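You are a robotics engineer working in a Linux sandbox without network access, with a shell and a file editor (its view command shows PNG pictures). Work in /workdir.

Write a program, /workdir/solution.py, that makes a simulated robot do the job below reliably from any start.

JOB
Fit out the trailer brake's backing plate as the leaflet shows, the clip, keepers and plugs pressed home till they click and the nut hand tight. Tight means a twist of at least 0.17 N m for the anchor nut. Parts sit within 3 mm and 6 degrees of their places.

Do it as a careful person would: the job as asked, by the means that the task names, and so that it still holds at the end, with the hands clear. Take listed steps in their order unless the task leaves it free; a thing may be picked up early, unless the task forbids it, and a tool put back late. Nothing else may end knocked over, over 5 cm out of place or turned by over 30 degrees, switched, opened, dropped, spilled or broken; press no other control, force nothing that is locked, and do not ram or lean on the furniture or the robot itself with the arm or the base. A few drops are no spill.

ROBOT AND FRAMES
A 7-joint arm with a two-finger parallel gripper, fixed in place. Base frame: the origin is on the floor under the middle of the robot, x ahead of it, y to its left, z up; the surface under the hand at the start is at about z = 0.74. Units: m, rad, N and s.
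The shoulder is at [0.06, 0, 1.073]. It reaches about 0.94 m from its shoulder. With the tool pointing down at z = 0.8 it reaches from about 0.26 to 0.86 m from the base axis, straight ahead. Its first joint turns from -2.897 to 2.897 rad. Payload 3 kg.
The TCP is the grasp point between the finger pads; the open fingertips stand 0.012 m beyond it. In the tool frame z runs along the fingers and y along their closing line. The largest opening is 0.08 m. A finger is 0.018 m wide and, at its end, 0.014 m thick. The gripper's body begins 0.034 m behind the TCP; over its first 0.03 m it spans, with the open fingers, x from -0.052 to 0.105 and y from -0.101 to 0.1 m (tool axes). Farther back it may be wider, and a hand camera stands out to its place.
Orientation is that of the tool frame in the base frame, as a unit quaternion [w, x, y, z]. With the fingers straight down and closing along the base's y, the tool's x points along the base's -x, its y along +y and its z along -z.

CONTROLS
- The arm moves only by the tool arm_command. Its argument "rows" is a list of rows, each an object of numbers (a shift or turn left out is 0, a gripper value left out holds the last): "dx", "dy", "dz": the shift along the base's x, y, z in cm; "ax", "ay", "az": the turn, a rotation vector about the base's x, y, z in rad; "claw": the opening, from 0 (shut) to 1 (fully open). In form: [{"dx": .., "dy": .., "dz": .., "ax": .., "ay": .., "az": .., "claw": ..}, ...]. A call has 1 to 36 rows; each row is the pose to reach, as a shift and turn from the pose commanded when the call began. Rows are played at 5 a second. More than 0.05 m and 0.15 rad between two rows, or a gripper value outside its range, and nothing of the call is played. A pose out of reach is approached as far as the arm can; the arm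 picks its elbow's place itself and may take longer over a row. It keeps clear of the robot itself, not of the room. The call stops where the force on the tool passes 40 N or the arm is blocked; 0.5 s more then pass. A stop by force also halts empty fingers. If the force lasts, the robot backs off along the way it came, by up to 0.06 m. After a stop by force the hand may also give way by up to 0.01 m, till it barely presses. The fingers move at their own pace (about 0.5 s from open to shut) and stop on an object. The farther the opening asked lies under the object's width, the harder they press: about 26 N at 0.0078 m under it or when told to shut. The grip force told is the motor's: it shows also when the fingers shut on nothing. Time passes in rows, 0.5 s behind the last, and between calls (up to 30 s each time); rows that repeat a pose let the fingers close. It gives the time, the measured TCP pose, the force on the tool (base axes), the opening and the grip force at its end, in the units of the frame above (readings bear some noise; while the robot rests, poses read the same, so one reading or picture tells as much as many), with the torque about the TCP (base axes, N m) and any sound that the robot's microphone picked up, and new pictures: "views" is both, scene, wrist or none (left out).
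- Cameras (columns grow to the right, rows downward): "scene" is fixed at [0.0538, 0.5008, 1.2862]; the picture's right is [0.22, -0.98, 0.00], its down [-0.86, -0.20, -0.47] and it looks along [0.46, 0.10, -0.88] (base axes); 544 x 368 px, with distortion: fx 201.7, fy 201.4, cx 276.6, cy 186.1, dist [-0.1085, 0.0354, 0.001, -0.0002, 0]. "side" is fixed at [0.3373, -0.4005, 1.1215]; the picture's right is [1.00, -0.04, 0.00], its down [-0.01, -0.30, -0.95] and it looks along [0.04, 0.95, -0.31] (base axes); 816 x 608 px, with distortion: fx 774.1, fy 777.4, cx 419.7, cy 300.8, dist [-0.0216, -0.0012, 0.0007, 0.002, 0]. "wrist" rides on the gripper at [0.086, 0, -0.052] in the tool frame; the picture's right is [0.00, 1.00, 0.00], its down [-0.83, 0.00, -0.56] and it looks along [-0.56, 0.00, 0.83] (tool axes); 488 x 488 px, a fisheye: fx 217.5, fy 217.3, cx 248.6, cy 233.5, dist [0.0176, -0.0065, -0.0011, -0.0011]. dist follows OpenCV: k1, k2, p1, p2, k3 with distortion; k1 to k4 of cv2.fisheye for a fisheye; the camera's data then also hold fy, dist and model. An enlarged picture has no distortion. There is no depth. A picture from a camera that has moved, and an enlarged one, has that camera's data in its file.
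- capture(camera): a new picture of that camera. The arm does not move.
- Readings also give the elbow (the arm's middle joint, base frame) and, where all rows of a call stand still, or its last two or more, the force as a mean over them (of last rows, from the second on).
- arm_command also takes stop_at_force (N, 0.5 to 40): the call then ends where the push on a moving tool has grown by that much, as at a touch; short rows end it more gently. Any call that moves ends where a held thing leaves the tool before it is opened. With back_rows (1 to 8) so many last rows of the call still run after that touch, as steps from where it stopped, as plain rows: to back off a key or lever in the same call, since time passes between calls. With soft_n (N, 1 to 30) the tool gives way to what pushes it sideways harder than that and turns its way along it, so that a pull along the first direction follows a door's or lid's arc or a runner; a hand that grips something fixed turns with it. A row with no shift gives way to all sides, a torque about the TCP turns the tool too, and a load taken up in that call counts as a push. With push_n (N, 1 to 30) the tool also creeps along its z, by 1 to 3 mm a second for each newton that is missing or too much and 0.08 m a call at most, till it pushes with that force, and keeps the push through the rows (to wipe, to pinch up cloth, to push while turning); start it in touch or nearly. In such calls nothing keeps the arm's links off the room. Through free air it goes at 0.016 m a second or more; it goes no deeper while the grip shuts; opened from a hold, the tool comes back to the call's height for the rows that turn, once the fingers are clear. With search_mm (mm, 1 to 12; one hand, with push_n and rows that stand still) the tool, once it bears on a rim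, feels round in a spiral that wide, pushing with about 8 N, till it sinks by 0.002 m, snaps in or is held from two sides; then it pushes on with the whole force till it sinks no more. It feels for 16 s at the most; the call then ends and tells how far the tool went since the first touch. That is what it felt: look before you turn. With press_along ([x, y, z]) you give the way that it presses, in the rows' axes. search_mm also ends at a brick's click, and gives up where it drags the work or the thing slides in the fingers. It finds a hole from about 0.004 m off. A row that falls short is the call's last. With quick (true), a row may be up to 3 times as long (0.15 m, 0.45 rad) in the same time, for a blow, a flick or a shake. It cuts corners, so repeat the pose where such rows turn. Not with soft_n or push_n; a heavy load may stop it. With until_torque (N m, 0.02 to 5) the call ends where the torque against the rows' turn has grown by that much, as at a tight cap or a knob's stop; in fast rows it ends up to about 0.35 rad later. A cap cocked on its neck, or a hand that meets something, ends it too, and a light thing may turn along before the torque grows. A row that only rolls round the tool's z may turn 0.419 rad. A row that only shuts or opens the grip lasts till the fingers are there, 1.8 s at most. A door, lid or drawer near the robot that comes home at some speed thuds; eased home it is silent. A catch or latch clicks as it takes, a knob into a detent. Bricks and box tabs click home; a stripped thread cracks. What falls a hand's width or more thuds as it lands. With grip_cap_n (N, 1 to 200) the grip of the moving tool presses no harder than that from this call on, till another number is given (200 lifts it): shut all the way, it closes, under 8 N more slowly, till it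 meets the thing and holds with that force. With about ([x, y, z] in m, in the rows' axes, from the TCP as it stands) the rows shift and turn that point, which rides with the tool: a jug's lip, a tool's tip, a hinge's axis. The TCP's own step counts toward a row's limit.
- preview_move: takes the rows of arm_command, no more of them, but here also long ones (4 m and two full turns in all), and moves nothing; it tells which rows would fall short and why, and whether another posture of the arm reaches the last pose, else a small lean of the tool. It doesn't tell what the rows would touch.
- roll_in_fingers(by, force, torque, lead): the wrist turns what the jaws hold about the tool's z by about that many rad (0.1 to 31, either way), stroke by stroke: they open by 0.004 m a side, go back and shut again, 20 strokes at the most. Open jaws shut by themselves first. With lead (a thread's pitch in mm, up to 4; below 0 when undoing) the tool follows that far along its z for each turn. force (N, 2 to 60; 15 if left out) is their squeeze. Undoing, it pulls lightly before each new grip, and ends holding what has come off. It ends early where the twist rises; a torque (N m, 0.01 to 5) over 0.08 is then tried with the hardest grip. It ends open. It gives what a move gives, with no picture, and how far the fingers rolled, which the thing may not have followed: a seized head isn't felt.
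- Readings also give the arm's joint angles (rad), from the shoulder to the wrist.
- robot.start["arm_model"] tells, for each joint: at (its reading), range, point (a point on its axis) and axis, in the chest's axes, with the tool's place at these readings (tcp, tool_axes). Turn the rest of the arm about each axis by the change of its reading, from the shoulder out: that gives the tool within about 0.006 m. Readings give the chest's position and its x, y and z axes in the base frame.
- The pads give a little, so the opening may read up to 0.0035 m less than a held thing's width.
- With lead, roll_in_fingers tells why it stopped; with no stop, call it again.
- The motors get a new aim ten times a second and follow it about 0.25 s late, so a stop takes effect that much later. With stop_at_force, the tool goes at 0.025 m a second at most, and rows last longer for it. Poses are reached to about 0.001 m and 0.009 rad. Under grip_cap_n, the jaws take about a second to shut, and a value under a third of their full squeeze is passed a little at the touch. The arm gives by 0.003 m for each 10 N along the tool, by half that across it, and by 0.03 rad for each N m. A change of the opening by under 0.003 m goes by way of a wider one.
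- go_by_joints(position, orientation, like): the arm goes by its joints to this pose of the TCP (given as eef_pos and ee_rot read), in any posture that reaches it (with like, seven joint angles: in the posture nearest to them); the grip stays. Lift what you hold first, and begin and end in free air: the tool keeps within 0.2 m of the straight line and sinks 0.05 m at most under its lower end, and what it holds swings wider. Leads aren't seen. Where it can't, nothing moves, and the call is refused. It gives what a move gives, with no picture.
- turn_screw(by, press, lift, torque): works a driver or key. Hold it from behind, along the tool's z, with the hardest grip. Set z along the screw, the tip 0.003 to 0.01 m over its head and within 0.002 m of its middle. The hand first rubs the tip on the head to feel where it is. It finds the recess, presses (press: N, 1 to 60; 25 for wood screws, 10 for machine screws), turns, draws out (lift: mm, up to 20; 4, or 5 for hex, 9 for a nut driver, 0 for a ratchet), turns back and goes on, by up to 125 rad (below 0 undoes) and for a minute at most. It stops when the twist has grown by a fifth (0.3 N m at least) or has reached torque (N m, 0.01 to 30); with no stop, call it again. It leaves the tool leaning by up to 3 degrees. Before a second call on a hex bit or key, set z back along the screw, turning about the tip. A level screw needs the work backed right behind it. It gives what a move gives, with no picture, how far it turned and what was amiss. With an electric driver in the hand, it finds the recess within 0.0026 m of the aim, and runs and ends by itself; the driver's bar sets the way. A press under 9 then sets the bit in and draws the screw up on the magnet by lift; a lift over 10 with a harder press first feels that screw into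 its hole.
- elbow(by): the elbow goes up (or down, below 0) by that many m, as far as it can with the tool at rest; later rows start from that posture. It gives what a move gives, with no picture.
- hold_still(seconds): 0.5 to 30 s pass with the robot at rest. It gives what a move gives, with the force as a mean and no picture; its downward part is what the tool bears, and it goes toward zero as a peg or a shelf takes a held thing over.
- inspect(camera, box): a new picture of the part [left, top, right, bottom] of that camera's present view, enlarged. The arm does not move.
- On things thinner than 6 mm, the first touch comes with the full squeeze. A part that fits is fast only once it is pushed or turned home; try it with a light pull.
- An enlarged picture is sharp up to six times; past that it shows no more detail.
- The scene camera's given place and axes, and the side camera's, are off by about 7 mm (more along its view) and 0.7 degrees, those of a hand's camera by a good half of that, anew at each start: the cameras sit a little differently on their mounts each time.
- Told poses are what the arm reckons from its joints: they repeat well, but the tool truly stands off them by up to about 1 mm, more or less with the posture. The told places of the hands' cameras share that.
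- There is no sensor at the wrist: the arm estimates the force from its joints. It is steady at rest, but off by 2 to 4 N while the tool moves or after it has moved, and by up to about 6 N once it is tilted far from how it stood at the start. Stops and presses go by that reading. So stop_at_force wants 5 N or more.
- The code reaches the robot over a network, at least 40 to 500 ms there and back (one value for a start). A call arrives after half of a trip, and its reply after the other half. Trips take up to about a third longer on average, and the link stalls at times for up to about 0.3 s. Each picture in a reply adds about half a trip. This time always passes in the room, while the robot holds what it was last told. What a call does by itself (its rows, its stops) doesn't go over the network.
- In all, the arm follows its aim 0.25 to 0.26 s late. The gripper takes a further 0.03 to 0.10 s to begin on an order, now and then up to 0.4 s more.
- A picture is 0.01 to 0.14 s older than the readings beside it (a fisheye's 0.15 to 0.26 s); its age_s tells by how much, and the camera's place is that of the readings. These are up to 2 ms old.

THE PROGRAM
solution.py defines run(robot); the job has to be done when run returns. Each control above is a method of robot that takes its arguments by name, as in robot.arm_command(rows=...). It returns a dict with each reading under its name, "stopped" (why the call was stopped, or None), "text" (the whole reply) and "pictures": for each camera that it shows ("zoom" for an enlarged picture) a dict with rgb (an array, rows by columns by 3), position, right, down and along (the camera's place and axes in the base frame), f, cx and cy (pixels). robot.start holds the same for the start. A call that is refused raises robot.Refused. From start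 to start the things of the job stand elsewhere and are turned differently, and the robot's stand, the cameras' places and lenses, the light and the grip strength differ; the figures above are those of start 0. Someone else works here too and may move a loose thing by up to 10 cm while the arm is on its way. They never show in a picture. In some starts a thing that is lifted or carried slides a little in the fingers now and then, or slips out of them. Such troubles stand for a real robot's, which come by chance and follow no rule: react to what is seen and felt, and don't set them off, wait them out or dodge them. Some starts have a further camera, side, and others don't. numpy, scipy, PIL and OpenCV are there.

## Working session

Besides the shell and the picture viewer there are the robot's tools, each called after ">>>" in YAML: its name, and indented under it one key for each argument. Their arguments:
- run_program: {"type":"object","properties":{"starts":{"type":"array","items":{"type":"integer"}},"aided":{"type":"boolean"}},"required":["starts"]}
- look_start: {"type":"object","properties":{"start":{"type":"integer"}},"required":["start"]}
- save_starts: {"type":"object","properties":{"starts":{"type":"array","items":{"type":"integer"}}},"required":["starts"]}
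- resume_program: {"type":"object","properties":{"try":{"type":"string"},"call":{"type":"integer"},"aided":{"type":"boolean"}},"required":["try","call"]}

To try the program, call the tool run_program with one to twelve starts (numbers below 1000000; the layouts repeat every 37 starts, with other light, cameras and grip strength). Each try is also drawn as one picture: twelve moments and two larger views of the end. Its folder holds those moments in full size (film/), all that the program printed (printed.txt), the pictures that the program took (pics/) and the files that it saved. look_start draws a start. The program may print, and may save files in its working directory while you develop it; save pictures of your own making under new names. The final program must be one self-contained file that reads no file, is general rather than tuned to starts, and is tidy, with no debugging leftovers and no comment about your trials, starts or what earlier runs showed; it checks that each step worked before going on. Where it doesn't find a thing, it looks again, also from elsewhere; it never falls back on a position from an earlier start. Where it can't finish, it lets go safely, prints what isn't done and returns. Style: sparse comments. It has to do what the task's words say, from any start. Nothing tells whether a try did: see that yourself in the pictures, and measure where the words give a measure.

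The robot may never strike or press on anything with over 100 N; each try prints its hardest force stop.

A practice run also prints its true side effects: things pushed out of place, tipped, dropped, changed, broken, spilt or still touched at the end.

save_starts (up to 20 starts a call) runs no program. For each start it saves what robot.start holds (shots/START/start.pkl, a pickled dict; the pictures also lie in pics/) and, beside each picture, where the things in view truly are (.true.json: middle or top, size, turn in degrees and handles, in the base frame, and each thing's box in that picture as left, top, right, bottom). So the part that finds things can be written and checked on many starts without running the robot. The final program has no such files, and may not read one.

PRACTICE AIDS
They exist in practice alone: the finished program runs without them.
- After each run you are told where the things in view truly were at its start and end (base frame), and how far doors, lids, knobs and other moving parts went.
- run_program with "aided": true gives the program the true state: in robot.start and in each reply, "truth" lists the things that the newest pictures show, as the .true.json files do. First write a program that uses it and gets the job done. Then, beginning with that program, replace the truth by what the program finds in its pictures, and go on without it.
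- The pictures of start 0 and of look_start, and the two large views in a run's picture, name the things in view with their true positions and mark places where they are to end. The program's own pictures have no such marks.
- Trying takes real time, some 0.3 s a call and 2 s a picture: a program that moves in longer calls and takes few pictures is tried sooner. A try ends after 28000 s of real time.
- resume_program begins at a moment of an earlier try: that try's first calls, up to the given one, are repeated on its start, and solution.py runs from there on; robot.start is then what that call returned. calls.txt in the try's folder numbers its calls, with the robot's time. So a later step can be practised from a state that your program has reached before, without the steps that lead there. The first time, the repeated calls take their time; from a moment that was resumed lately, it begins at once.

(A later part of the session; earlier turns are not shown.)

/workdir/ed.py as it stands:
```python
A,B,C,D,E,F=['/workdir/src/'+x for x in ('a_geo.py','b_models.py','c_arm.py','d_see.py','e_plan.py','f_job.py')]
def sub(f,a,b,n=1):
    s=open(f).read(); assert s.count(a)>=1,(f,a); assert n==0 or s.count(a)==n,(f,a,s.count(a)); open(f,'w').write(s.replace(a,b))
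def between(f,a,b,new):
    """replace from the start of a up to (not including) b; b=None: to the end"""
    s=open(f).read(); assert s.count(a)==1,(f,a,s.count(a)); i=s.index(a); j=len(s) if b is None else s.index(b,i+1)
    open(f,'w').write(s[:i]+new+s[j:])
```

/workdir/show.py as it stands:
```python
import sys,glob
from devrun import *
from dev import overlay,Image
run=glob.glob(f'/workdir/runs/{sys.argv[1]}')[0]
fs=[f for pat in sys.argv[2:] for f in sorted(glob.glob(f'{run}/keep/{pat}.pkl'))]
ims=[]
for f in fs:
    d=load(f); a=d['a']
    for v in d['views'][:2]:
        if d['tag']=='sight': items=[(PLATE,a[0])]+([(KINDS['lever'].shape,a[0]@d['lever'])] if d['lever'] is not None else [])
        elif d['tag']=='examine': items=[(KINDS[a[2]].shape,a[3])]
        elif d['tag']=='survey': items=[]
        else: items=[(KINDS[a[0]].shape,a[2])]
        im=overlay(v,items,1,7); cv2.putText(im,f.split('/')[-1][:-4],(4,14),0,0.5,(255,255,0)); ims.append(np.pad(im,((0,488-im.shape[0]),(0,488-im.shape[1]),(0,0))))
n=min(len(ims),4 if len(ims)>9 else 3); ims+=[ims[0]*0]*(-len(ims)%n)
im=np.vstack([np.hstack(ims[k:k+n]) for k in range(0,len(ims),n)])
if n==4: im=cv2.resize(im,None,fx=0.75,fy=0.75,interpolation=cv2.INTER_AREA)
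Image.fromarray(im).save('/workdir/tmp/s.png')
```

```bash
cd /workdir; L(){ sed -E 's/stopped in row [0-9]+: the force on the tool changed by as much as was asked; the commanded pose now lies on the row.s line, as far along as the tool got/TOUCH/' ; }; echo "--13"; sed -n '1,4p;/===== 5/,$p' runs/013_start13/log.txt | L | grep -v stock | cut -c1-200 | head -50; echo "--1"; cat runs/013_start1/log.txt | L | cut -c1-200 | head -50
```

```text
--13
  34    39 plate [605.7 342.0 760.5] [0.2 1.5 -1.6 -1.3 -3.0 -5.7] True
  36    63 flipped -0.52
  36    63 ===== 0 lever cpu 18.40
  94   171 ===== 5 grey shoe cpu 30.95
  98   178 examine grey shoe [('grey shoe', (0.86))] moved [0.7 0.2 -0.5] tilt 5.80 gap 2.57
 101   188 pregrasp 0.70 shift [-0.4 0.5 -1.4] astray 1.23 tool tilt 18.20 hold [0.0 -121.7 35.2] open 23.13
 104   194 gripped [0.5 -0.4 0.0 3.5 0.4 -3.7] 7.60 7.00 [1.9 -0.5 -1.6]
 106   197 in hand 0.28 [4.7 1.5 -3.1 -29.6 90.9 20.5] 7.60
 106   197 set down [-274.1 -82.2 22.4] tool 4.00 part 2.10
 107   202 travel failed stopped in row 13: the held thing left the tool; the commanded pose is now the measured one
 108   203 lost grey shoe [-53.4 -20.3 109.6]
 136   246 on plate [7.9 207.1 -0.8] 0.30 0.40
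 140   284 examine grey shoe [('grey shoe', (0.22))] moved [-8.2 30.3 12.3] tilt 36.80 gap -15.12
 140   284 on plate [76.2 127.0 45.7] 0.40 0.34
 144   293 examine grey shoe [('grey shoe', (0.15))] moved [-24.2 10.2 38.8] tilt 34.80 gap -13.98
 144   293 on plate [49.4 115.0 48.5] 0.70 0.32
 148   304 examine grey shoe [('grey shoe', (0.21))] moved [18.6 -11.1 21.5] tilt 33.00 gap 19.80
 148   304 on plate [-32.2 115.0 39.7] 0.50 0.29
 152   315 examine grey shoe [('grey shoe', (0.15))] moved [-12.7 -7.8 19.9] tilt 33.60 gap 4.23
 180   364 on plate [-213.7 -3.7 8.2] 0.20 0.35
 184   401 examine grey shoe [('grey shoe', (0.05))] moved [-4.8 -30.7 28.2] tilt 38.60 gap -20.39
 184   401 on plate [50.9 149.9 46.9] 0.50 0.35
 188   412 examine grey shoe [('grey shoe', (0.19))] moved [-1.5 10.4 33.0] tilt 35.40 gap 27.57
 188   412 on plate [75.0 90.1 19.9] 0.30 0.30
 192   420 examine grey shoe [('grey shoe', (0.22))] moved [-12.7 -21.2 -2.1] tilt 34.60 gap -7.86
 192   420 on plate [-40.1 -28.1 41.3] 0.20 0.29
 196   432 examine grey shoe [('grey shoe', (0.37))] moved [-17.5 -8.5 -28.0] tilt 16.10 gap -29.25
 200   445 examine grey shoe [('grey shoe', (0.3))] moved [-10.8 14.8 5.9] tilt 34.60 gap -34.88
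 202   454 pregrasp 0.21 shift [-0.9 -0.3 -0.1] astray 0.82 tool tilt 14.80 hold [0.0 -121.7 35.2] open 23.13
 202   454 no take True
 206   461 examine grey shoe [('grey shoe', (0.32))] moved [15.6 -26.4 23.8] tilt 23.00 gap 7.15
 208   473 pregrasp 0.24 shift [-1.7 1.2 0.4] astray 2.10 tool tilt 11.60 hold [0.0 -121.7 35.2] open 19.16
 208   473 no take True
 212   479 examine grey shoe [('grey shoe', (0.37))] moved [4.5 18.8 -27.8] tilt 11.20 gap -32.43
 214   490 pregrasp 0.23 shift [-2.1 -0.8 -0.8] astray 2.31 tool tilt 2.80 hold [0.0 -121.7 35.2] open 19.16
 214   490 no take True
 218   497 examine grey shoe [('grey shoe', (0.38))] moved [-1.8 -0.3 -3.5] tilt 10.70 gap -26.74
 221   511 pregrasp 0.28 shift [-0.3 0.8 -0.0] astray 0.81 tool tilt 10.70 hold [0.0 121.7 35.2] open 15.00
 221   511 no take True
 226   522 examine grey shoe [('grey shoe', (0.23))] moved [-12.0 21.2 8.7] tilt 26.20 gap -27.52
 253   563 on plate [2.2 207.5 -0.8] 0.50 0.38
 257   601 examine grey shoe [('grey shoe', (0.22))] moved [-2.7 23.0 23.4] tilt 42.10 gap -15.37
 257   601 on plate [54.8 117.8 40.8] 0.10 0.31
 261   609 examine grey shoe [('grey shoe', (0.25))] moved [-33.4 -14.7 13.5] tilt 37.70 gap -29.67
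 261   609 on plate [140.2 -138.7 11.1] 0.40 0.31
 265   622 examine grey shoe [('grey shoe', (0.22))] moved [-27.4 8.8 59.4] tilt 34.00 gap -2.69
 265   622 on plate [32.4 142.2 43.2] 1.10 0.30
 270   634 examine grey shoe [('grey shoe', (0.22))] moved [-6.2 -21.3 42.4] tilt 32.80 gap 12.20
 297   675 on plate [-41.8 -206.7 1.7] 0.30 0.34
 301   711 examine grey shoe [('grey shoe', (0.24))] moved [-1.9 -40.0 -9.4] tilt 39.70 gap -31.83
--1
  34    39 plate [605.5 341.9 760.5] [2.0 -2.7 -10.7 -1.6 0.6 1.6] True
  34    39 stock 17 grey shoe [379.6 52.1] 1 q0.79; brown shoe [-384.9 -2.0] 1 q0.76; lever [-187.0 48.1] 1 q0.74; magnet [-139.4 -178.6] 0 q0.77; washer [169.7 -124.7] 0 q0.85; adjuster [378.0 -167.5
  34    39 ===== 0 lever cpu 16.60
  38    62 examine lever [('lever', (0.77))] moved [-0.8 -0.7 -0.3] tilt 0.50 gap -1.01
  42    70 pregrasp 0.68 shift [0.5 0.2 -0.7] astray 0.25 tool tilt 0.50 hold [0.0 -59.9 13.2] open 26.00
  45    76 gripped [-0.7 0.4 -0.0 -4.2 0.4 -0.1] 19.10 18.00 [-0.1 -1.3 -2.3]
  47    78 in hand 0.82 [0.9 0.3 0.7 -1.4 -0.5 6.3] 19.10
  47    78 DROP lever [-137.2 9.8 89.1]
  49    82 travel failed left the tool
  50    84 lost lever [-73.5 -11.2 88.9]
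  70    98 stock 17 grey shoe [379.6 52.2] 1 q0.78; brown shoe [-384.9 -2.5] 0 q0.75; lever [-129.8 27.9] 0 q0.62; magnet [-139.5 -178.7] 0 q0.77; washer [169.6 -124.5] 0 q0.85; adjuster [378.1 -167.1
  70    98 TRUTH lever [-141.1 30.0 27.5] 22 -48.00 seen
  74   118 examine lever [('lever', (0.7))] moved [-5.7 8.3 0.8] tilt 21.90 gap -4.63
  77   130 pregrasp 0.64 shift [0.3 0.4 0.6] astray 0.77 tool tilt 20.90 hold [0.6 -59.9 15.0] open 26.00
  80   135 gripped [-0.9 0.6 1.9 0.9 2.4 4.2] 18.70 18.00 [0.6 -0.7 3.0]
  82   138 in hand 0.82 [0.4 0.3 2.3 3.7 -5.4 -4.9] 18.70
  84   141 in hand 0.83 [-0.1 -0.1 0.3 3.8 0.7 -5.0] 18.70
  85   141 sight [-0.1 0.0 -0.3 -1.0 -0.3 0.2]
  88   145 aligned [-0.1 -0.1 0.4 -1.2 -0.7 -4.6] early 0
  89   150 inserted [0.3 0.6 -0.9 -2.1 -3.4 -4.9] None [2.1 -1.1 -1.4]
  92   153 check 0.66 0.81 [0.2 1.0 -0.3 1.6 -1.5 -5.6]
  92   153 ===== 1 green spring cpu 37.00
  96   159 examine green spring [('green spring', (0.54))] moved [3.4 2.4 -5.5] tilt 36.60 gap -1.23
  98   165 pregrasp 0.40 shift [-0.6 0.9 -0.1] astray 1.10 tool tilt 8.40 hold [-6.0 -0.0 9.0] open 29.80
 101   170 gripped [0.2 0.5 0.1 -4.5 4.2 0.9] 20.70 21.80 [1.1 -1.2 -0.6]
 103   173 in hand 0.71 [-0.5 -0.0 3.8 0.0 -151.8 0.0] 20.70
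 103   173 set down [-478.1 -154.4 -1.6] tool 53.00 part 0.70
 105   182   down [0.2 0.5 4.6 -0.7 -1.4 1.5] TOUCH
 105   182 set down [-478.1 -157.7 -1.6] tool 53.00 part 0.70
 107   189   down [-0.1 0.3 4.6 -2.1 0.5 3.1] TOUCH
 107   189 set down [-476.4 -160.5 -1.6] tool 53.00 part 0.70
 109   196   down [-0.3 0.0 4.5 1.0 2.5 3.2] TOUCH
 109   196 STUCK the green spring could not be set down
 109   196 set down [-476.5 -151.6 -1.6] tool 53.00 part 0.70
 111   206   down [0.2 0.5 4.7 0.3 -0.6 -2.7] TOUCH
 111   206 set down [-502.1 -125.7 -1.6] tool 53.00 part 0.70
 113   214   down [-0.3 1.1 4.8 3.5 0.8 1.2] TOUCH
 113   214 set down [-500.4 -128.5 -1.6] tool 53.00 part 0.70
 115   221   down [-0.2 0.4 4.6 -5.3 -0.2 2.3] TOUCH
 115   221 Traceback (most recent call last):
  File "/workdir/devrun.py", line 121, in fit
    try: fit0(step)
         ~~~~^^^^^^
  File "/workdir/src/f_job.py", line 518, in fit
    if self.attempt(step, part, views):
       ~~~~~~~~~~~~^^^^^^^^^^^^^^^^^^^
  File "/workdir/src/f_job.py", line 501, in attempt
    self.set_down()
    ~~~~~~~~~~~~~^^
  File "/workdir/src/f_job.py", line 346, in set_down
```

```bash
cd /workdir && L(){ sed -E 's/stopped in row [0-9]+: the force on the tool changed by as much as was asked; the commanded pose now lies on the row.s line, as far along as the tool got/TOUCH/' ; }; echo "--4"; sed -n '/===== 6/,$p' runs/013_start4/log.txt | L | grep -E "=====|DROP|TRUTH|STUCK|no take|on plate|examine|failed|set down|check" | sed -E 's/moved \[[^]]*\]//' | cut -c1-130 | head -170; python3 show.py 013_start13 '0101_pregrasp' '0106_inhand' '0136_plate' '0196_examine' 2>&1 | tail -1
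```

```text
--4
 160   286 ===== 6 plug cpu 39.56
 164   293 examine plug [('plug', (0.79)), ('seat', (0.2)), ('nut', (0.16))]  tilt 0.00 gap 0.10
 171   304 DROP plug [60.1 -11.5 95.2]
 173   310 travel failed left the tool
 200   343 on plate [59.2 -14.3 14.7] 27.10 0.45
 204   373 examine plug [('plug', (0.59))]  tilt 27.40 gap -0.94
 204   373 on plate [77.4 -5.5 15.4] 90.00 0.21
 208   381 examine plug [('plug', (0.2))]  tilt 25.30 gap -0.81
 208   381 on plate [81.4 161.2 -5.9] 90.00 0.21
 213   389 examine plug [('plug', (0.07)), ('seat', (0.21)), ('nut', (0.08))]  tilt 90.00 gap -0.01
 213   389 on plate [53.7 37.9 15.7] 0.00 0.21
 217   396 examine plug [('plug', (0.18))]  tilt 35.50 gap -0.34
 217   396 TRUTH plug [60.0 -14.7 14.0] 28 141.00 seen
 217   396 TRUTH plug [226.0 -205.1 -11.0] 90 -46.00 seen
 221   401 examine plug [('plug', (0.59))]  tilt 27.80 gap 0.47
 240   432 ===== 7 plug cpu 74.31
 244   440 examine plug [('plug', (0.64)), ('seat', (0.13)), ('nut', (0.1))]  tilt 90.00 gap 0.03
 251   456 set down [-333.6 5.0 4.1] tool 1.00 part 91.10
 259   473 examine plug [('plug', (0.61)), ('seat', (0.27)), ('nut', (0.25))]  tilt 90.00 gap 0.36
 267   493 set down [-340.4 7.9 4.5] tool 37.00 part 2.90
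 277   522 examine plug [('plug', (0.72)), ('seat', (0.34)), ('nut', (0.33))]  tilt 0.00 gap 0.29
 295   552 ===== 8 adjuster cpu 83.00
 299   559 examine adjuster [('adjuster', (0.66))]  tilt 90.10 gap 0.87
 306   571 DROP adjuster [58.2 -113.0 109.0]
 308   576 travel failed left the tool
 329   595 TRUTH adjuster [137.0 -134.3 1.0] 132 58.00 seen
 334   605 examine adjuster [('adjuster', (0.63))]  tilt 89.50 gap 0.17
 352   637 check 0.49 0.88 [-0.3 0.7 0.3 0.4 0.4 4.7]
 352   637 ===== 9 seat cpu 89.71
 356   644 examine seat [('seat', (0.81)), ('nut', (0.33))]  tilt 0.00 gap -0.09
 363   655 DROP seat [64.9 67.1 87.8]
 365   660 travel failed left the tool
 386   678 TRUTH seat [75.0 66.6 24.0] 0 -103.00 MISSED
 386   678 TRUTH seat [216.4 110.2 -2.0] 0 -45.00 seen
 390   689 examine seat [('seat', (0.46))]  tilt 0.00 gap 0.69
 390   689 no take False
 412   709 TRUTH seat [75.0 66.6 24.0] 0 -103.00 seen
 412   709 TRUTH seat [216.4 110.2 -2.0] 0 -45.00 seen
 416   719 examine seat [('seat', (0.46))]  tilt 0.00 gap 0.74
 416   719 no take False
 438   739 TRUTH seat [75.0 66.6 24.0] 0 -103.00 seen
 438   739 TRUTH seat [216.4 110.2 -2.0] 0 -45.00 seen
 443   750 examine seat [('seat', (0.44))]  tilt 0.00 gap 0.74
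 443   750 no take False
 465   769 TRUTH seat [75.0 66.6 24.0] 0 -103.00 seen
 465   769 TRUTH seat [216.4 110.2 -2.0] 0 -45.00 seen
 469   780 examine seat [('seat', (0.46))]  tilt 0.00 gap 0.77
 469   780 no take False
 490   798 TRUTH seat [75.0 66.6 24.0] 0 -103.00 seen
 490   798 TRUTH seat [216.4 110.2 -2.0] 0 -45.00 seen
 494   808 examine seat [('seat', (0.79)), ('nut', (0.31))]  tilt 0.00 gap -0.01
 511   836 check 0.39 0.96 [-0.3 0.8 -0.4 -0.8 -0.9 -0.0]
 511   836 ===== 10 seat cpu 115.59
 516   845 examine seat [('seat', (0.52))]  tilt 0.00 gap 0.87
 516   845 no take False
 536   864 TRUTH seat [75.0 66.6 24.0] 0 -103.00 seen
 541   874 examine seat [('seat', (0.43))]  tilt 0.00 gap 0.96
 541   874 no take False
 561   891 TRUTH seat [75.0 66.6 24.0] 0 -103.00 seen
 565   901 examine seat [('seat', (0.44))]  tilt 0.00 gap 1.15
 565   901 no take False
 585   919 TRUTH seat [75.0 66.6 24.0] 0 -103.00 seen
 589   929 examine seat [('seat', (0.43))]  tilt 0.00 gap 0.98
 589   929 no take False
 610   948 TRUTH seat [75.0 66.6 24.0] 0 -103.00 seen
 615   958 examine seat [('seat', (0.44))]  tilt 0.00 gap 0.86
 615   958 no take False
 635   976 TRUTH seat [75.0 66.6 24.0] 0 -103.00 seen
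 639   986 examine seat [('seat', (0.43))]  tilt 0.00 gap 0.57
 639   986 no take False
 661  1006 TRUTH seat [75.0 66.6 24.0] 0 -103.00 seen
 666  1017 examine seat [('seat', (0.45))]  tilt 0.00 gap 1.00
 666  1017 no take False
 686  1035 TRUTH seat [75.0 66.6 24.0] 0 -103.00 seen
 690  1044 examine seat [('seat', (0.44))]  tilt 0.00 gap 0.88
 690  1044 no take False
 710  1062 TRUTH seat [75.0 66.6 24.0] 0 -103.00 seen
 714  1072 examine seat [('seat', (0.46))]  tilt 0.00 gap 0.98
 714  1072 no take False
 736  1092 TRUTH seat [75.0 66.6 24.0] 0 -103.00 seen
 741  1103 examine seat [('seat', (0.44))]  tilt 0.00 gap 0.89
 741  1103 no take False
 762  1122 TRUTH seat [75.0 66.6 24.0] 0 -103.00 seen
 767  1132 examine seat [('seat', (0.46))]  tilt 0.00 gap 0.48
 767  1132 no take False
 789  1152 TRUTH seat [75.0 66.6 24.0] 0 -103.00 seen
 793  1161 examine seat [('seat', (0.45))]  tilt 0.00 gap 0.48
 793  1161 no take False
 815  1181 TRUTH seat [75.0 66.6 24.0] 0 -103.00 seen
 820  1192 examine seat [('seat', (0.45))]  tilt 0.00 gap 1.02
 820  1192 no take False
 841  1211 TRUTH seat [75.0 66.6 24.0] 0 -103.00 seen
 846  1222 examine seat [('seat', (0.45))]  tilt 0.00 gap 0.86
 846  1222 no take False
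 846  1222 STUCK the seat could not be fitted
 846  1222 ===== 11 red spring cpu 169.98
 868  1241 TRUTH red spring [143.9 -207.9 -11.0] 0 131.00 seen
 868  1241 TRUTH red spring [-27.1 -173.7 -2.0] 0 -25.00 seen
 872  1253 examine red spring [('red spring', (0.8))]  tilt 0.00 gap 0.27
 879  1265 DROP red spring [-50.2 -117.6 88.3]
 881  1269 travel failed left the tool
 902  1286 TRUTH red spring [143.9 -207.9 -11.0] 0 131.00 seen
 902  1286 TRUTH red spring [-49.7 -139.8 -4.0] 90 -64.00 seen
 906  1297 examine red spring [('red spring', (0.63))]  tilt 90.00 gap 0.27
 913  1311 set down [-335.4 2.9 4.9] tool 10.00 part 89.70
 921  1329 examine red spring [('red spring', (0.84))]  tilt 0.00 gap 0.43
 938  1356 check 0.54 0.96 [0.6 0.7 0.4 -0.2 0.1 0.0]
 938  1356 ===== 12 red spring cpu 180.97
 943  1364 examine red spring [('red spring', (0.74))]  tilt 90.00 gap -0.13
 950  1377 set down [-367.1 38.3 5.2] tool 53.00 part 6.70
 958  1399 examine red spring [('red spring', (0.82))]  tilt 0.00 gap 0.02
 975  1426 check 0.31 0.63 [0.2 0.7 0.3 0.4 -0.2 -0.0]
 975  1426 ===== 13 keeper cpu 185.02
 979  1432 examine keeper [('keeper', (0.71))]  tilt 0.00 gap 0.22
 986  1447 set down [-336.3 5.1 6.3] tool 34.00 part 0.70
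 995  1468 examine keeper [('keeper', (0.65))]  tilt 5.50 gap -0.89
1011  1494 ===== 14 keeper cpu 189.46
1015  1502 examine keeper [('keeper', (0.78))]  tilt 0.00 gap 0.27
1022  1512 DROP keeper [126.5 7.5 89.2]
1024  1518 travel failed left the tool
1045  1537 TRUTH keeper [165.4 14.1 -8.0] 180 -97.00 seen
1049  1546 examine keeper [('keeper', (0.77))]  tilt 180.00 gap 0.52
1056  1561 set down [376.1 -43.5 4.5] tool 37.00 part 92.30
1064  1583 examine keeper [('keeper', (0.73))]  tilt 90.00 gap -0.39
1072  1598 set down [332.5 -21.0 4.5] tool 34.00 part 5.90
1080  1617 examine keeper [('keeper', (0.76))]  tilt 0.00 gap 0.18
1096  1641 ===== 15 washer cpu 199.90
1100  1647 examine washer [('washer', (0.83))]  tilt 0.00 gap 0.11
1107  1658 DROP washer [92.2 -20.8 87.1]
1109  1663 travel failed left the tool
1136  1691 on plate [86.9 -30.0 27.4] 18.90 0.41
1140  1711 examine washer [('washer', (0.5))]  tilt 0.00 gap 0.89
1140  1711 on plate [14.6 130.2 9.0] 48.90 0.22
1144  1718 examine washer [('washer', (0.09))]  tilt 46.30 gap -1.91
1144  1718 on plate [22.7 51.6 1.5] 0.00 0.20
1148  1724 examine washer [('washer', (0.17))]  tilt 0.00 gap 0.02
1148  1724 on plate [-68.4 -88.2 32.9] 51.00 0.17
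1152  1733 examine washer [('washer', (0.06))]  tilt 52.80 gap 0.39
1152  1733 TRUTH washer [88.3 -30.3 23.0] 0 -13.00 seen
1156  1739 examine washer [('washer', (0.5))]  tilt 0.00 gap 0.90
1156  1739 no take False
1177  1761 TRUTH washer [88.3 -30.3 23.0] 0 -13.00 seen
1181  1770 examine washer [('washer', (0.46))]  tilt 0.00 gap 0.70
1181  1770 no take False
1201  1788 TRUTH washer [88.3 -30.3 23.0] 0 -13.00 seen
1205  1797 examine washer [('washer', (0.5))]  tilt 0.00 gap 0.57
1205  1797 no take False
1228  1819 TRUTH washer [88.3 -30.3 23.0] 0 -13.00 seen
1232  1828 examine washer [('washer', (0.48))]  tilt 0.00 gap 0.85
1232  1828 no take False
1252  1846 TRUTH washer [88.3 -30.3 23.0] 0 -13.00 seen
1256  1854 examine washer [('washer', (0.47))]  tilt 0.00 gap 0.57
1256  1854 no take False
1278  1874 TRUTH washer [88.3 -30.3 23.0] 0 -13.00 seen
1283  1884 examine washer [('washer', (0.47))]  tilt 0.00 gap 0.93
1283  1884 no take False
1304  1903 TRUTH washer [88.3 -30.3 23.0] 0 -13.00 seen
1308  1912 examine washer [('washer', (0.45))]  tilt 0.00 gap 0.68
1308  1912 no take False
1328  1929 TRUTH washer [88.3 -30.3 23.0] 0 -13.00 seen
1332  1938 examine washer [('washer', (0.48))]  tilt 0.00 gap 0.56
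1332  1938 no take False
1355  1959 TRUTH washer [88.3 -30.3 23.0] 0 -13.00 seen
1360  1968 examine washer [('washer', (0.47))]  tilt 0.00 gap 0.64
1360  1968 no take False
1380  1985 TRUTH washer [88.3 -30.3 23.0] 0 -13.00 seen
1384  1994 examine washer [('washer', (0.5))]  tilt 0.00 gap 0.50
1384  1994 no take False
1404  2012 TRUTH washer [88.3 -30.3 23.0] 0 -13.00 seen
1408  2020 examine washer [('washer', (0.51))]  tilt 0.00 gap 0.44
IndexError: tuple index out of range
```

```bash
cd /workdir && L(){ sed -E 's/stopped in row [0-9]+: the force on the tool changed by as much as was asked; the commanded pose now lies on the row.s line, as far along as the tool got/TOUCH/' ; }; echo "--8"; cat runs/013_start8/log.txt | L | grep -E "=====|DROP|TRUTH|STUCK|no take|on plate|examine|failed|felt" | sed -E 's/moved \[[^]]*\]//; s/\[\(//; s/\)\]//; s/, \(/ /g; s/\)//g' | cut -c1-110 | awk '{k=$3 $4; if(k=="notake"){n++; if(n>3) skip=1} if($3=="====="){n=0;skip=0} if(!skip) print}' | head -120
python3 - <<'EOF'
from ed import *
sub('/workdir/show.py',"elif d['tag']=='survey'","elif d['tag'] in('survey','plate')")
EOF
python3 show.py 013_start13 '0101_pregrasp' '0106_inhand' '0136_plate' '0196_examine'
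```

```text
--8
  34    38 ===== 0 lever cpu 17.62
  38    62 examine lever 'lever' 0.79  tilt 0.50 gap -0.28
  45    73 DROP lever [-105.2 -1.1 89.1]
  47    76 travel failed left the tool
  74   113 on plate [-103.6 18.3 25.8] 3.10 0.61
  78   141 examine lever 'lever' 0.67  tilt 5.20 gap 1.54
  78   141 TRUTH lever [-102.0 19.5 31.1] 5 -47.00 seen
  82   149 examine lever 'lever' 0.67  tilt 5.20 gap 2.14
  98   177 ===== 1 green spring cpu 62.92
 102   184 examine green spring 'green spring' 0.75  tilt 0.00 gap 0.37
 119   210 ===== 2 magnet cpu 64.73
 123   218 examine magnet 'magnet' 0.79  tilt 0.00 gap 0.58
 140   242 ===== 3 clip cpu 67.60
 144   248 examine clip 'clip' 0.71 'plug' 0.17 'seat' 0.39 'nut' 0.39  tilt 35.20 gap 0.87
 159   279 examine clip 'clip' 0.76 'plug' 0.2 'seat' 0.36 'nut' 0.39  tilt 0.00 gap 0.68
 166   289 DROP clip [-97.2 -79.9 89.6]
 168   293 travel failed left the tool
 189   309 TRUTH clip [-121.6 -85.2 -3.9] 0 -30.00 seen
 193   327 examine clip 'clip' 0.71 'plug' 0.09 'seat' 0.35 'nut' 0.17  tilt 0.00 gap 0.76
 209   352 ===== 4 brown shoe cpu 86.07
 213   359 examine brown shoe 'brown shoe' 0.83 'grey shoe' 0.57  tilt 0.60 gap 0.09
 221   380 DROP brown shoe [-141.8 25.1 110.4]
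 223   384 travel failed left the tool
 244   400 TRUTH brown shoe [-105.5 7.5 23.1] 16 -45.00 seen
 248   417 examine brown shoe 'brown shoe' 0.67  tilt 19.60 gap -4.97
 250   425 no take True
 254   432 examine brown shoe 'brown shoe' 0.68  tilt 17.80 gap -2.52
 269   466 examine brown shoe 'brown shoe' 0.82 'grey shoe' 0.57  tilt 1.20 gap 0.03
 284   497 ===== 5 grey shoe cpu 119.38
 288   507 examine grey shoe 'grey shoe' 0.84  tilt 1.10 gap 1.42
 291   512 no take True
 295   518 examine grey shoe 'grey shoe' 0.86  tilt 1.10 gap -0.24
 303   536 DROP grey shoe [143.7 -6.7 112.1]
 305   544 travel failed left the tool
 326   560 TRUTH grey shoe [114.4 12.7 21.1] 13 -36.00 seen
 330   572 examine grey shoe 'grey shoe' 0.73  tilt 10.40 gap 3.36
 347   600 ===== 6 plug cpu 132.22
 351   607 examine plug 'plug' 0.7 'seat' 0.27 'nut' 0.3  tilt 0.00 gap 0.70
 370   640 ===== 7 plug cpu 134.94
 374   647 examine plug 'plug' 0.74 'seat' 0.09 'nut' 0.15  tilt 0.00 gap 0.66
 393   676 ===== 8 adjuster cpu 137.13
 397   683 examine adjuster 'adjuster' 0.63  tilt 89.80 gap 0.31
 414   712 ===== 9 seat cpu 139.20
 418   719 examine seat 'seat' 0.79 'nut' 0.39  tilt 0.90 gap 0.41
 425   730 DROP seat [84.8 75.7 88.5]
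 427   734 travel failed left the tool
 448   750 TRUTH seat [129.2 113.8 -7.9] 0 -46.00 seen
 448   750 TRUTH seat [214.0 111.1 0.1] 0 -45.00 seen
 452   760 examine seat 'seat' 0.75 'nut' 0.32  tilt 0.00 gap 0.70
 469   786 ===== 10 seat cpu 147.20
 474   796 examine seat 'seat' 0.8 'nut' 0.4  tilt 0.00 gap 0.44
 491   822 ===== 11 red spring cpu 150.29
 495   829 examine red spring 'red spring' 0.79  tilt 0.00 gap 0.77
 513   860 ===== 12 red spring cpu 152.50
 518   870 examine red spring 'red spring' 0.77  tilt 90.00 gap 0.89
 533   908 examine red spring 'red spring' 0.82  tilt 0.00 gap 0.87
 540   917 DROP red spring [-75.0 -4.8 87.9]
 542   922 travel failed left the tool
 570   948 on plate [-55.1 4.2 16.5] 90.00 0.22
 574   970 examine red spring 'red spring' 0.13  tilt 90.00 gap -0.03
 574   970 on plate [-28.7 49.9 16.4] 90.00 0.19
 579   978 examine red spring 'red spring' 0.12  tilt 90.00 gap -0.07
 579   978 on plate [-88.5 -19.9 30.0] 90.00 0.18
 583   984 examine red spring 'red spring' 0.16  tilt 90.00 gap -0.09
 583   984 on plate [22.9 159.7 -12.2] 90.00 0.18
 587   991 examine red spring 'red spring' 0.08  tilt 78.80 gap 1.05
 587   991 TRUTH red spring [-148.8 -346.1 -750.9] 90 46.00 MISSED
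 613  1016 on plate [-32.7 -45.4 16.5] 90.00 0.18
 617  1041 examine red spring 'red spring' 0.07  tilt 90.00 gap -0.03
 617  1041 on plate [-30.5 49.7 16.4] 90.00 0.18
 621  1047 examine red spring 'red spring' 0.1  tilt 90.00 gap 0.06
 621  1047 on plate [60.8 159.9 -12.3] 90.00 0.18
 625  1054 examine red spring 'red spring' 0.06  tilt 77.70 gap -0.17
 625  1054 on plate [-44.9 -79.8 30.1] 90.00 0.17
 629  1061 examine red spring 'red spring' 0.15  tilt 90.00 gap 0.05
 629  1061 TRUTH red spring [-148.8 -346.1 -750.9] 90 46.00 MISSED
 655  1086 on plate [-55.7 4.3 16.4] 90.00 0.22
 659  1106 examine red spring 'red spring' 0.13  tilt 90.00 gap -0.03
 659  1106 on plate [95.9 158.7 -5.9] 60.10 0.20
 663  1113 examine red spring 'red spring' 0.03  tilt 81.20 gap 1.75
 663  1113 on plate [-52.1 19.5 16.4] 90.00 0.19
 667  1120 examine red spring 'red spring' 0.19  tilt 90.00 gap -0.11
 667  1120 on plate [-51.8 -17.7 16.5] 90.00 0.19
 671  1126 examine red spring 'red spring' 0.14  tilt 90.00 gap 0.00
 671  1126 TRUTH red spring [-148.8 -346.1 -750.9] 90 46.00 MISSED
 697  1151 on plate [-41.6 41.4 16.4] 90.00 0.18
 701  1171 examine red spring 'red spring' 0.08  tilt 75.00 gap -0.27
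 701  1171 on plate [-31.2 50.0 16.4] 90.00 0.17
 705  1178 examine red spring 'red spring' 0.11  tilt 90.00 gap -0.07
 705  1178 on plate [-88.9 -19.4 30.0] 90.00 0.17
 709  1184 examine red spring 'red spring' 0.1  tilt 76.50 gap -0.07
 709  1184 on plate [-45.0 -79.7 30.0] 90.00 0.17
 713  1190 examine red spring 'red spring' 0.11  tilt 90.00 gap -0.01
 713  1190 TRUTH red spring [-148.8 -346.1 -750.9] 90 46.00 MISSED
 713  1190 STUCK no red spring was found
 713  1190 ===== 13 keeper cpu 238.43
 717  1198 examine keeper 'keeper' 0.74  tilt 37.20 gap 1.14
 724  1210 DROP keeper [72.1 -82.7 93.2]
 726  1216 travel failed left the tool
 747  1232 TRUTH keeper [84.8 -82.1 46.1] 0 49.00 seen
 747  1232 TRUTH keeper [390.4 -149.6 -5.8] 0 73.00 seen
 751  1240 examine keeper 'keeper' 0.67  tilt 0.00 gap 1.55
 769  1268 ===== 14 keeper cpu 244.00
 773  1276 examine keeper 'keeper' 0.74  tilt 0.00 gap 0.23
 790  1300 ===== 15 washer cpu 245.96
 795  1307 examine washer 'washer' 0.84  tilt 0.00 gap 0.82
 802  1318 DROP washer [35.5 54.7 87.1]
 804  1322 travel failed left the tool
 832  1349 on plate [40.9 48.6 15.3] 40.90 0.42
 836  1369 examine washer 'washer' 0.38  tilt 41.40 gap 0.66
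 836  1369 on plate [15.1 134.2 5.3] 51.90 0.31
 840  1375 examine washer 'washer' -0.02  tilt 50.90 gap -0.07
 840  1375 on plate [-17.7 132.0 8.7] 51.70 0.24
 844  1382 examine washer 'washer' 0.12  tilt 44.00 gap 0.57
 844  1382 on plate [-71.9 -91.2 24.6] 48.10 0.19
 848  1388 examine washer 'washer' 0.09  tilt 49.20 gap 0.03
 848  1388 TRUTH washer [38.7 48.6 17.1] 42 3.00 seen
 852  1395 examine washer 'washer' 0.42  tilt 41.50 gap 1.32
 852  1395 no take False
 878  1420 on plate [40.9 48.5 15.0] 40.60 0.40
```

View /workdir/tmp/s.png

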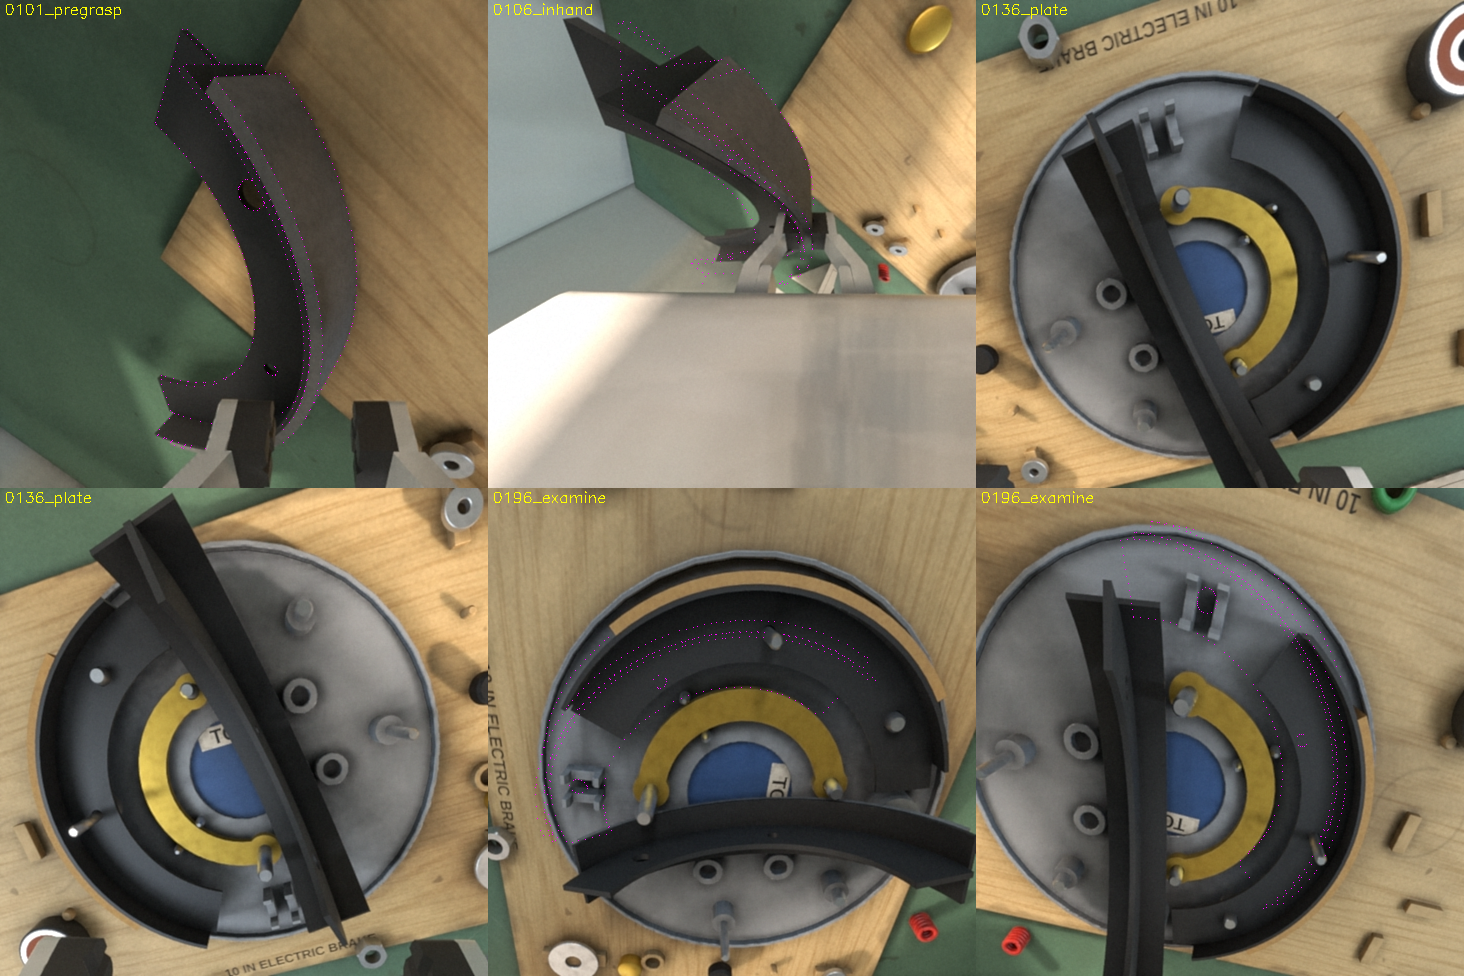

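```bash
cd /workdir && python3 show.py 013_start1 '0096_examine' '0098_pregrasp' '0103_inhand'; sed -n '248,251p;288,292p' runs/013_start8/calls.log | cut -c1-260; grep -E "^ *(248|250|288|291) " runs/013_start8/log.txt | cut -c1-200;  grep -E "^ *(902|943) " runs/013_start4/log.txt | cut -c1-300; grep -h "lost" runs/013*/log.txt | wc -l; grep -h DROP runs/013*/log.txt | wc -l; grep -E "^ +3[46] " runs/013_start1/log.txt | cut -c1-900; sed -n '34,37p' runs/013_start13/calls.log | cut -c1-300
```

```text
248 417.00 inspect {'camera': 'wrist'}
249 425.40 arm_command {'rows': 11} [429.3 470.9 826.1] [0.4 -0.3 -0.4] 0.0189 0.1 [1.27, 0.55, -0.34, 2.03, 0.06, 0.59, 0.24] ['cmd', '[-57.9 29.0 -144.0]', 'err', '[-0.3 0.1 -0.4]']
250 425.40 inspect {'camera': 'wrist'}
251 428.00 arm_command {'rows': 8} [468.9 425.7 981.5] [0.6 0.2 -1.2] 0.0798 0.0 [1.14, 0.24, -0.35, 2.02, 0.1, 0.9, 0.04] ['cmd', '[39.5 -45.1 155.5]', 'err', '[0.1 -0.1 -0.1]']
288 507.00 inspect {'camera': 'wrist'}
289 509.20 elbow {'by': 0.25} [861.8 118.4 993.4] [-0.8 0.6 -2.1] 0.0801 0.0 [0.34, 0.86, -0.28, 1.07, 0.09, 1.02, 0.49] ['out of reach, approached as far as the arm can: row 1']
290 511.90 arm_command {'rows': 11} [850.1 180.9 831.5] [-0.5 0.9 -0.5] 0.015 0.0 [0.25, 1.06, -0.05, 1.08, 0.09, 0.81, -0.13] ['cmd', '[-11.9 62.3 -161.9]', 'err', '[0.2 0.2 0.0]']
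291 511.90 inspect {'camera': 'wrist'}
292 514.50 arm_command {'rows': 8} [861.7 129.6 995.3] [-0.4 0.9 -0.5] 0.0798 0.0 [0.18, 0.82, -0.04, 1.1, 0.09, 0.98, -0.23] ['cmd', '[11.7 -51.2 163.3]', 'err', '[-0.1 -0.1 0.5]']
 248   417 examine brown shoe [('brown shoe', (0.67))] moved [-22.2 -14.1 11.4] tilt 19.60 gap -4.97
 250   425 pregrasp 0.43 shift [0.6 -0.3 3.6] astray 3.05 tool tilt 7.70 hold [0.0 -121.7 40.2] open 19.16
 250   425 no take True
 288   507 examine grey shoe [('grey shoe', (0.84))] moved [0.6 0.3 1.0] tilt 1.10 gap 1.42
 291   512 pregrasp 0.00 shift [-0.4 -0.0 -1.5] astray 1.33 tool tilt 11.10 hold [5.2 -121.7 36.5] open 15.00
 291   512 no take True
 902  1286 stock 17 seat [73.3 65.6] 0 q0.45; washer [170.4 -125.1] 0 q0.84; keeper [379.1 72.8] 0 q0.75; keeper [165.1 -34.3] 0 q0.73; red spring [143.4 -208.3] 0 q0.81; red spring [-50.2 -140.1] 90 q0.59; nut [396.2 -62.0] 0 q0.74
 902  1286 TRUTH red spring [143.9 -207.9 -11.0] 0 131.00 seen
 902  1286 TRUTH red spring [-49.7 -139.8 -4.0] 90 -64.00 seen
 943  1364 examine red spring [('red spring', (0.74))] moved [2.0 -1.3 -0.1] tilt 90.00 gap -0.13
16
15
  34    39 plate [605.5 341.9 760.5] [2.0 -2.7 -10.7 -1.6 0.6 1.6] True
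  34    39 stock 17 grey shoe [379.6 52.1] 1 q0.79; brown shoe [-384.9 -2.0] 1 q0.76; lever [-187.0 48.1] 1 q0.74; magnet [-139.4 -178.6] 0 q0.77; washer [169.7 -124.7] 0 q0.85; adjuster [378.0 -167.5] 90 q0.57; keeper [427.6 -95.9] 180 q0.78; keeper [202.7 20.4] 0 q0.67; red spring [216.9 -115.8] 0 q0.77; red spring [209.8 -73.8] 0 q0.69; green spring [-169.9 159.0] 38 q0.59; seat [214.5 110.1] 0 q0.75; clip [90.0 -161.9] 0 q0.75; seat [167.7 110.0] 0 q0.75; plug [87.0 -204.6] 0 q0.66; nut [192.8 -178.5] 0 q0.66; plug [306.1 -115.1] 0 q0.62
  34    39 ===== 0 lever cpu 16.60
34 38.60 inspect {'camera': 'wrist'}
35 58.60 arm_command {'rows': 14} [500.3 276.8 1013.2] [1.1 -1.9 -1.2] 0.08 0.0 [0.33, -0.02, 0.23, 2.24, 0.01, 0.91, -0.8] ['cmd', '[-365.3 197.4 4.7]', 'err', '[0.2 -0.1 0.2]']
36 63.00 go_by_joints {'position': [0.5003, 0.2768, 1.0132], 'orientation': [0.0020000220003630062, -0.6270068971138025, 0.779008569141391, 0.0020000220003630062], 'like': [-2.0401729572481275, 0, 2.6, 2.1, 0, 1.0, -0.803]} [500.4 276.5 1013.4] [-1.1 -0.6 -1.4] 0.08 0.0 [1.08, -0.02, -0.52, 2.25, -0
37 65.70 arm_command {'rows': 9} [507.5 506.3 947.6] [0.1 -1.4 -1.7] 0.08 0.1 [1.12, 0.53, -0.32, 1.67, 0.19, 0.96, -1.0] ['cmd', '[7.3 229.5 -65.7]', 'err', '[-0.2 0.3 -0.1]']
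```

```bash
cd /workdir; ls; wc -l src/*.py; cat solution.py; cat stub.py
```

```text
__pycache__
all.txt
ba.py
base.py
build.py
data0.pkl
dev.py
devrun.py
ed.py
final.py
fitbig.py
fitplate.py
fitplate2.py
fitplate3.py
fitsmall.py
lst.py
mont.py
pfit.py
pics
runs
shots
show.py
solution.py
src
start0
stub.py
t1.py
t10.py
t11.py
t12.py
t13.py
t14.py
t15.py
t2.py
t3.py
t4.py
t5.py
t6.py
t7.py
t8.py
t9.py
tcal.py
tmp
x0.npy
x0b.npy
   394 src/a_geo.py
   169 src/b_models.py
   196 src/c_arm.py
   533 src/d_see.py
   333 src/e_plan.py
   546 src/f_job.py
  2171 total
import sys; sys.path.insert(0,'/workdir')
import devrun
from devrun import *
def nut_test(job):
    s0=job.screw_down
    def s(T):
        ok=s0(T); arm=job.arm; log('tight',ok)
        for by,force in ((3,15),(-2,40),(25,25)):
            arm.read(job.robot.roll_in_fingers(by=by, force=force, lead=np.sign(by).item()*1.3, torque=0.32)); arm.aim=arm.at; log('extra',by,arm.stopped)
        return ok
    job.screw_down=s
def flip_test(job):
    arm=job.arm; toward=bearing(job.bench.plate[:3,3]-arm.shoulder)
    job.travel(pose(arm.shoulder+0.52*heading(toward)-0.06*Z,attitude(toward+0.8)))
    x,y,z,w=Rotation.from_matrix(arm.told[:3,:3]).as_quat().tolist()
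    try: arm.read(job.robot.go_by_joints(position=arm.told[:3,3].tolist(),orientation=[w,x,y,z],like=[float(toward-2.6),0,2.6,2.1,0,1.0,float(arm.roll)]))
    except job.robot.Refused as e: log('refused',e)
    arm.aim=arm.at; log('flipped',arm.twist)
def run(robot):
    n=start_no()
    if n==13: play(robot,only=[0,4,5,9,10,15,16],setup=lambda j:(nut_test(j),flip_test(j)))
    if n==1: play(robot,last=9,setup=lambda j:stress(j,range(9),1))
    if n==4: play(robot,last=16,setup=lambda j:stress(j,(6,8,9,10,11,13,14,15),2))
    if n==8: play(robot,last=16,setup=lambda j:stress(j,(0,3,4,5,9,12,13,15),3))
import sys; sys.path.insert(0,'/workdir')
import devrun
def run(robot): devrun.play(robot)
```

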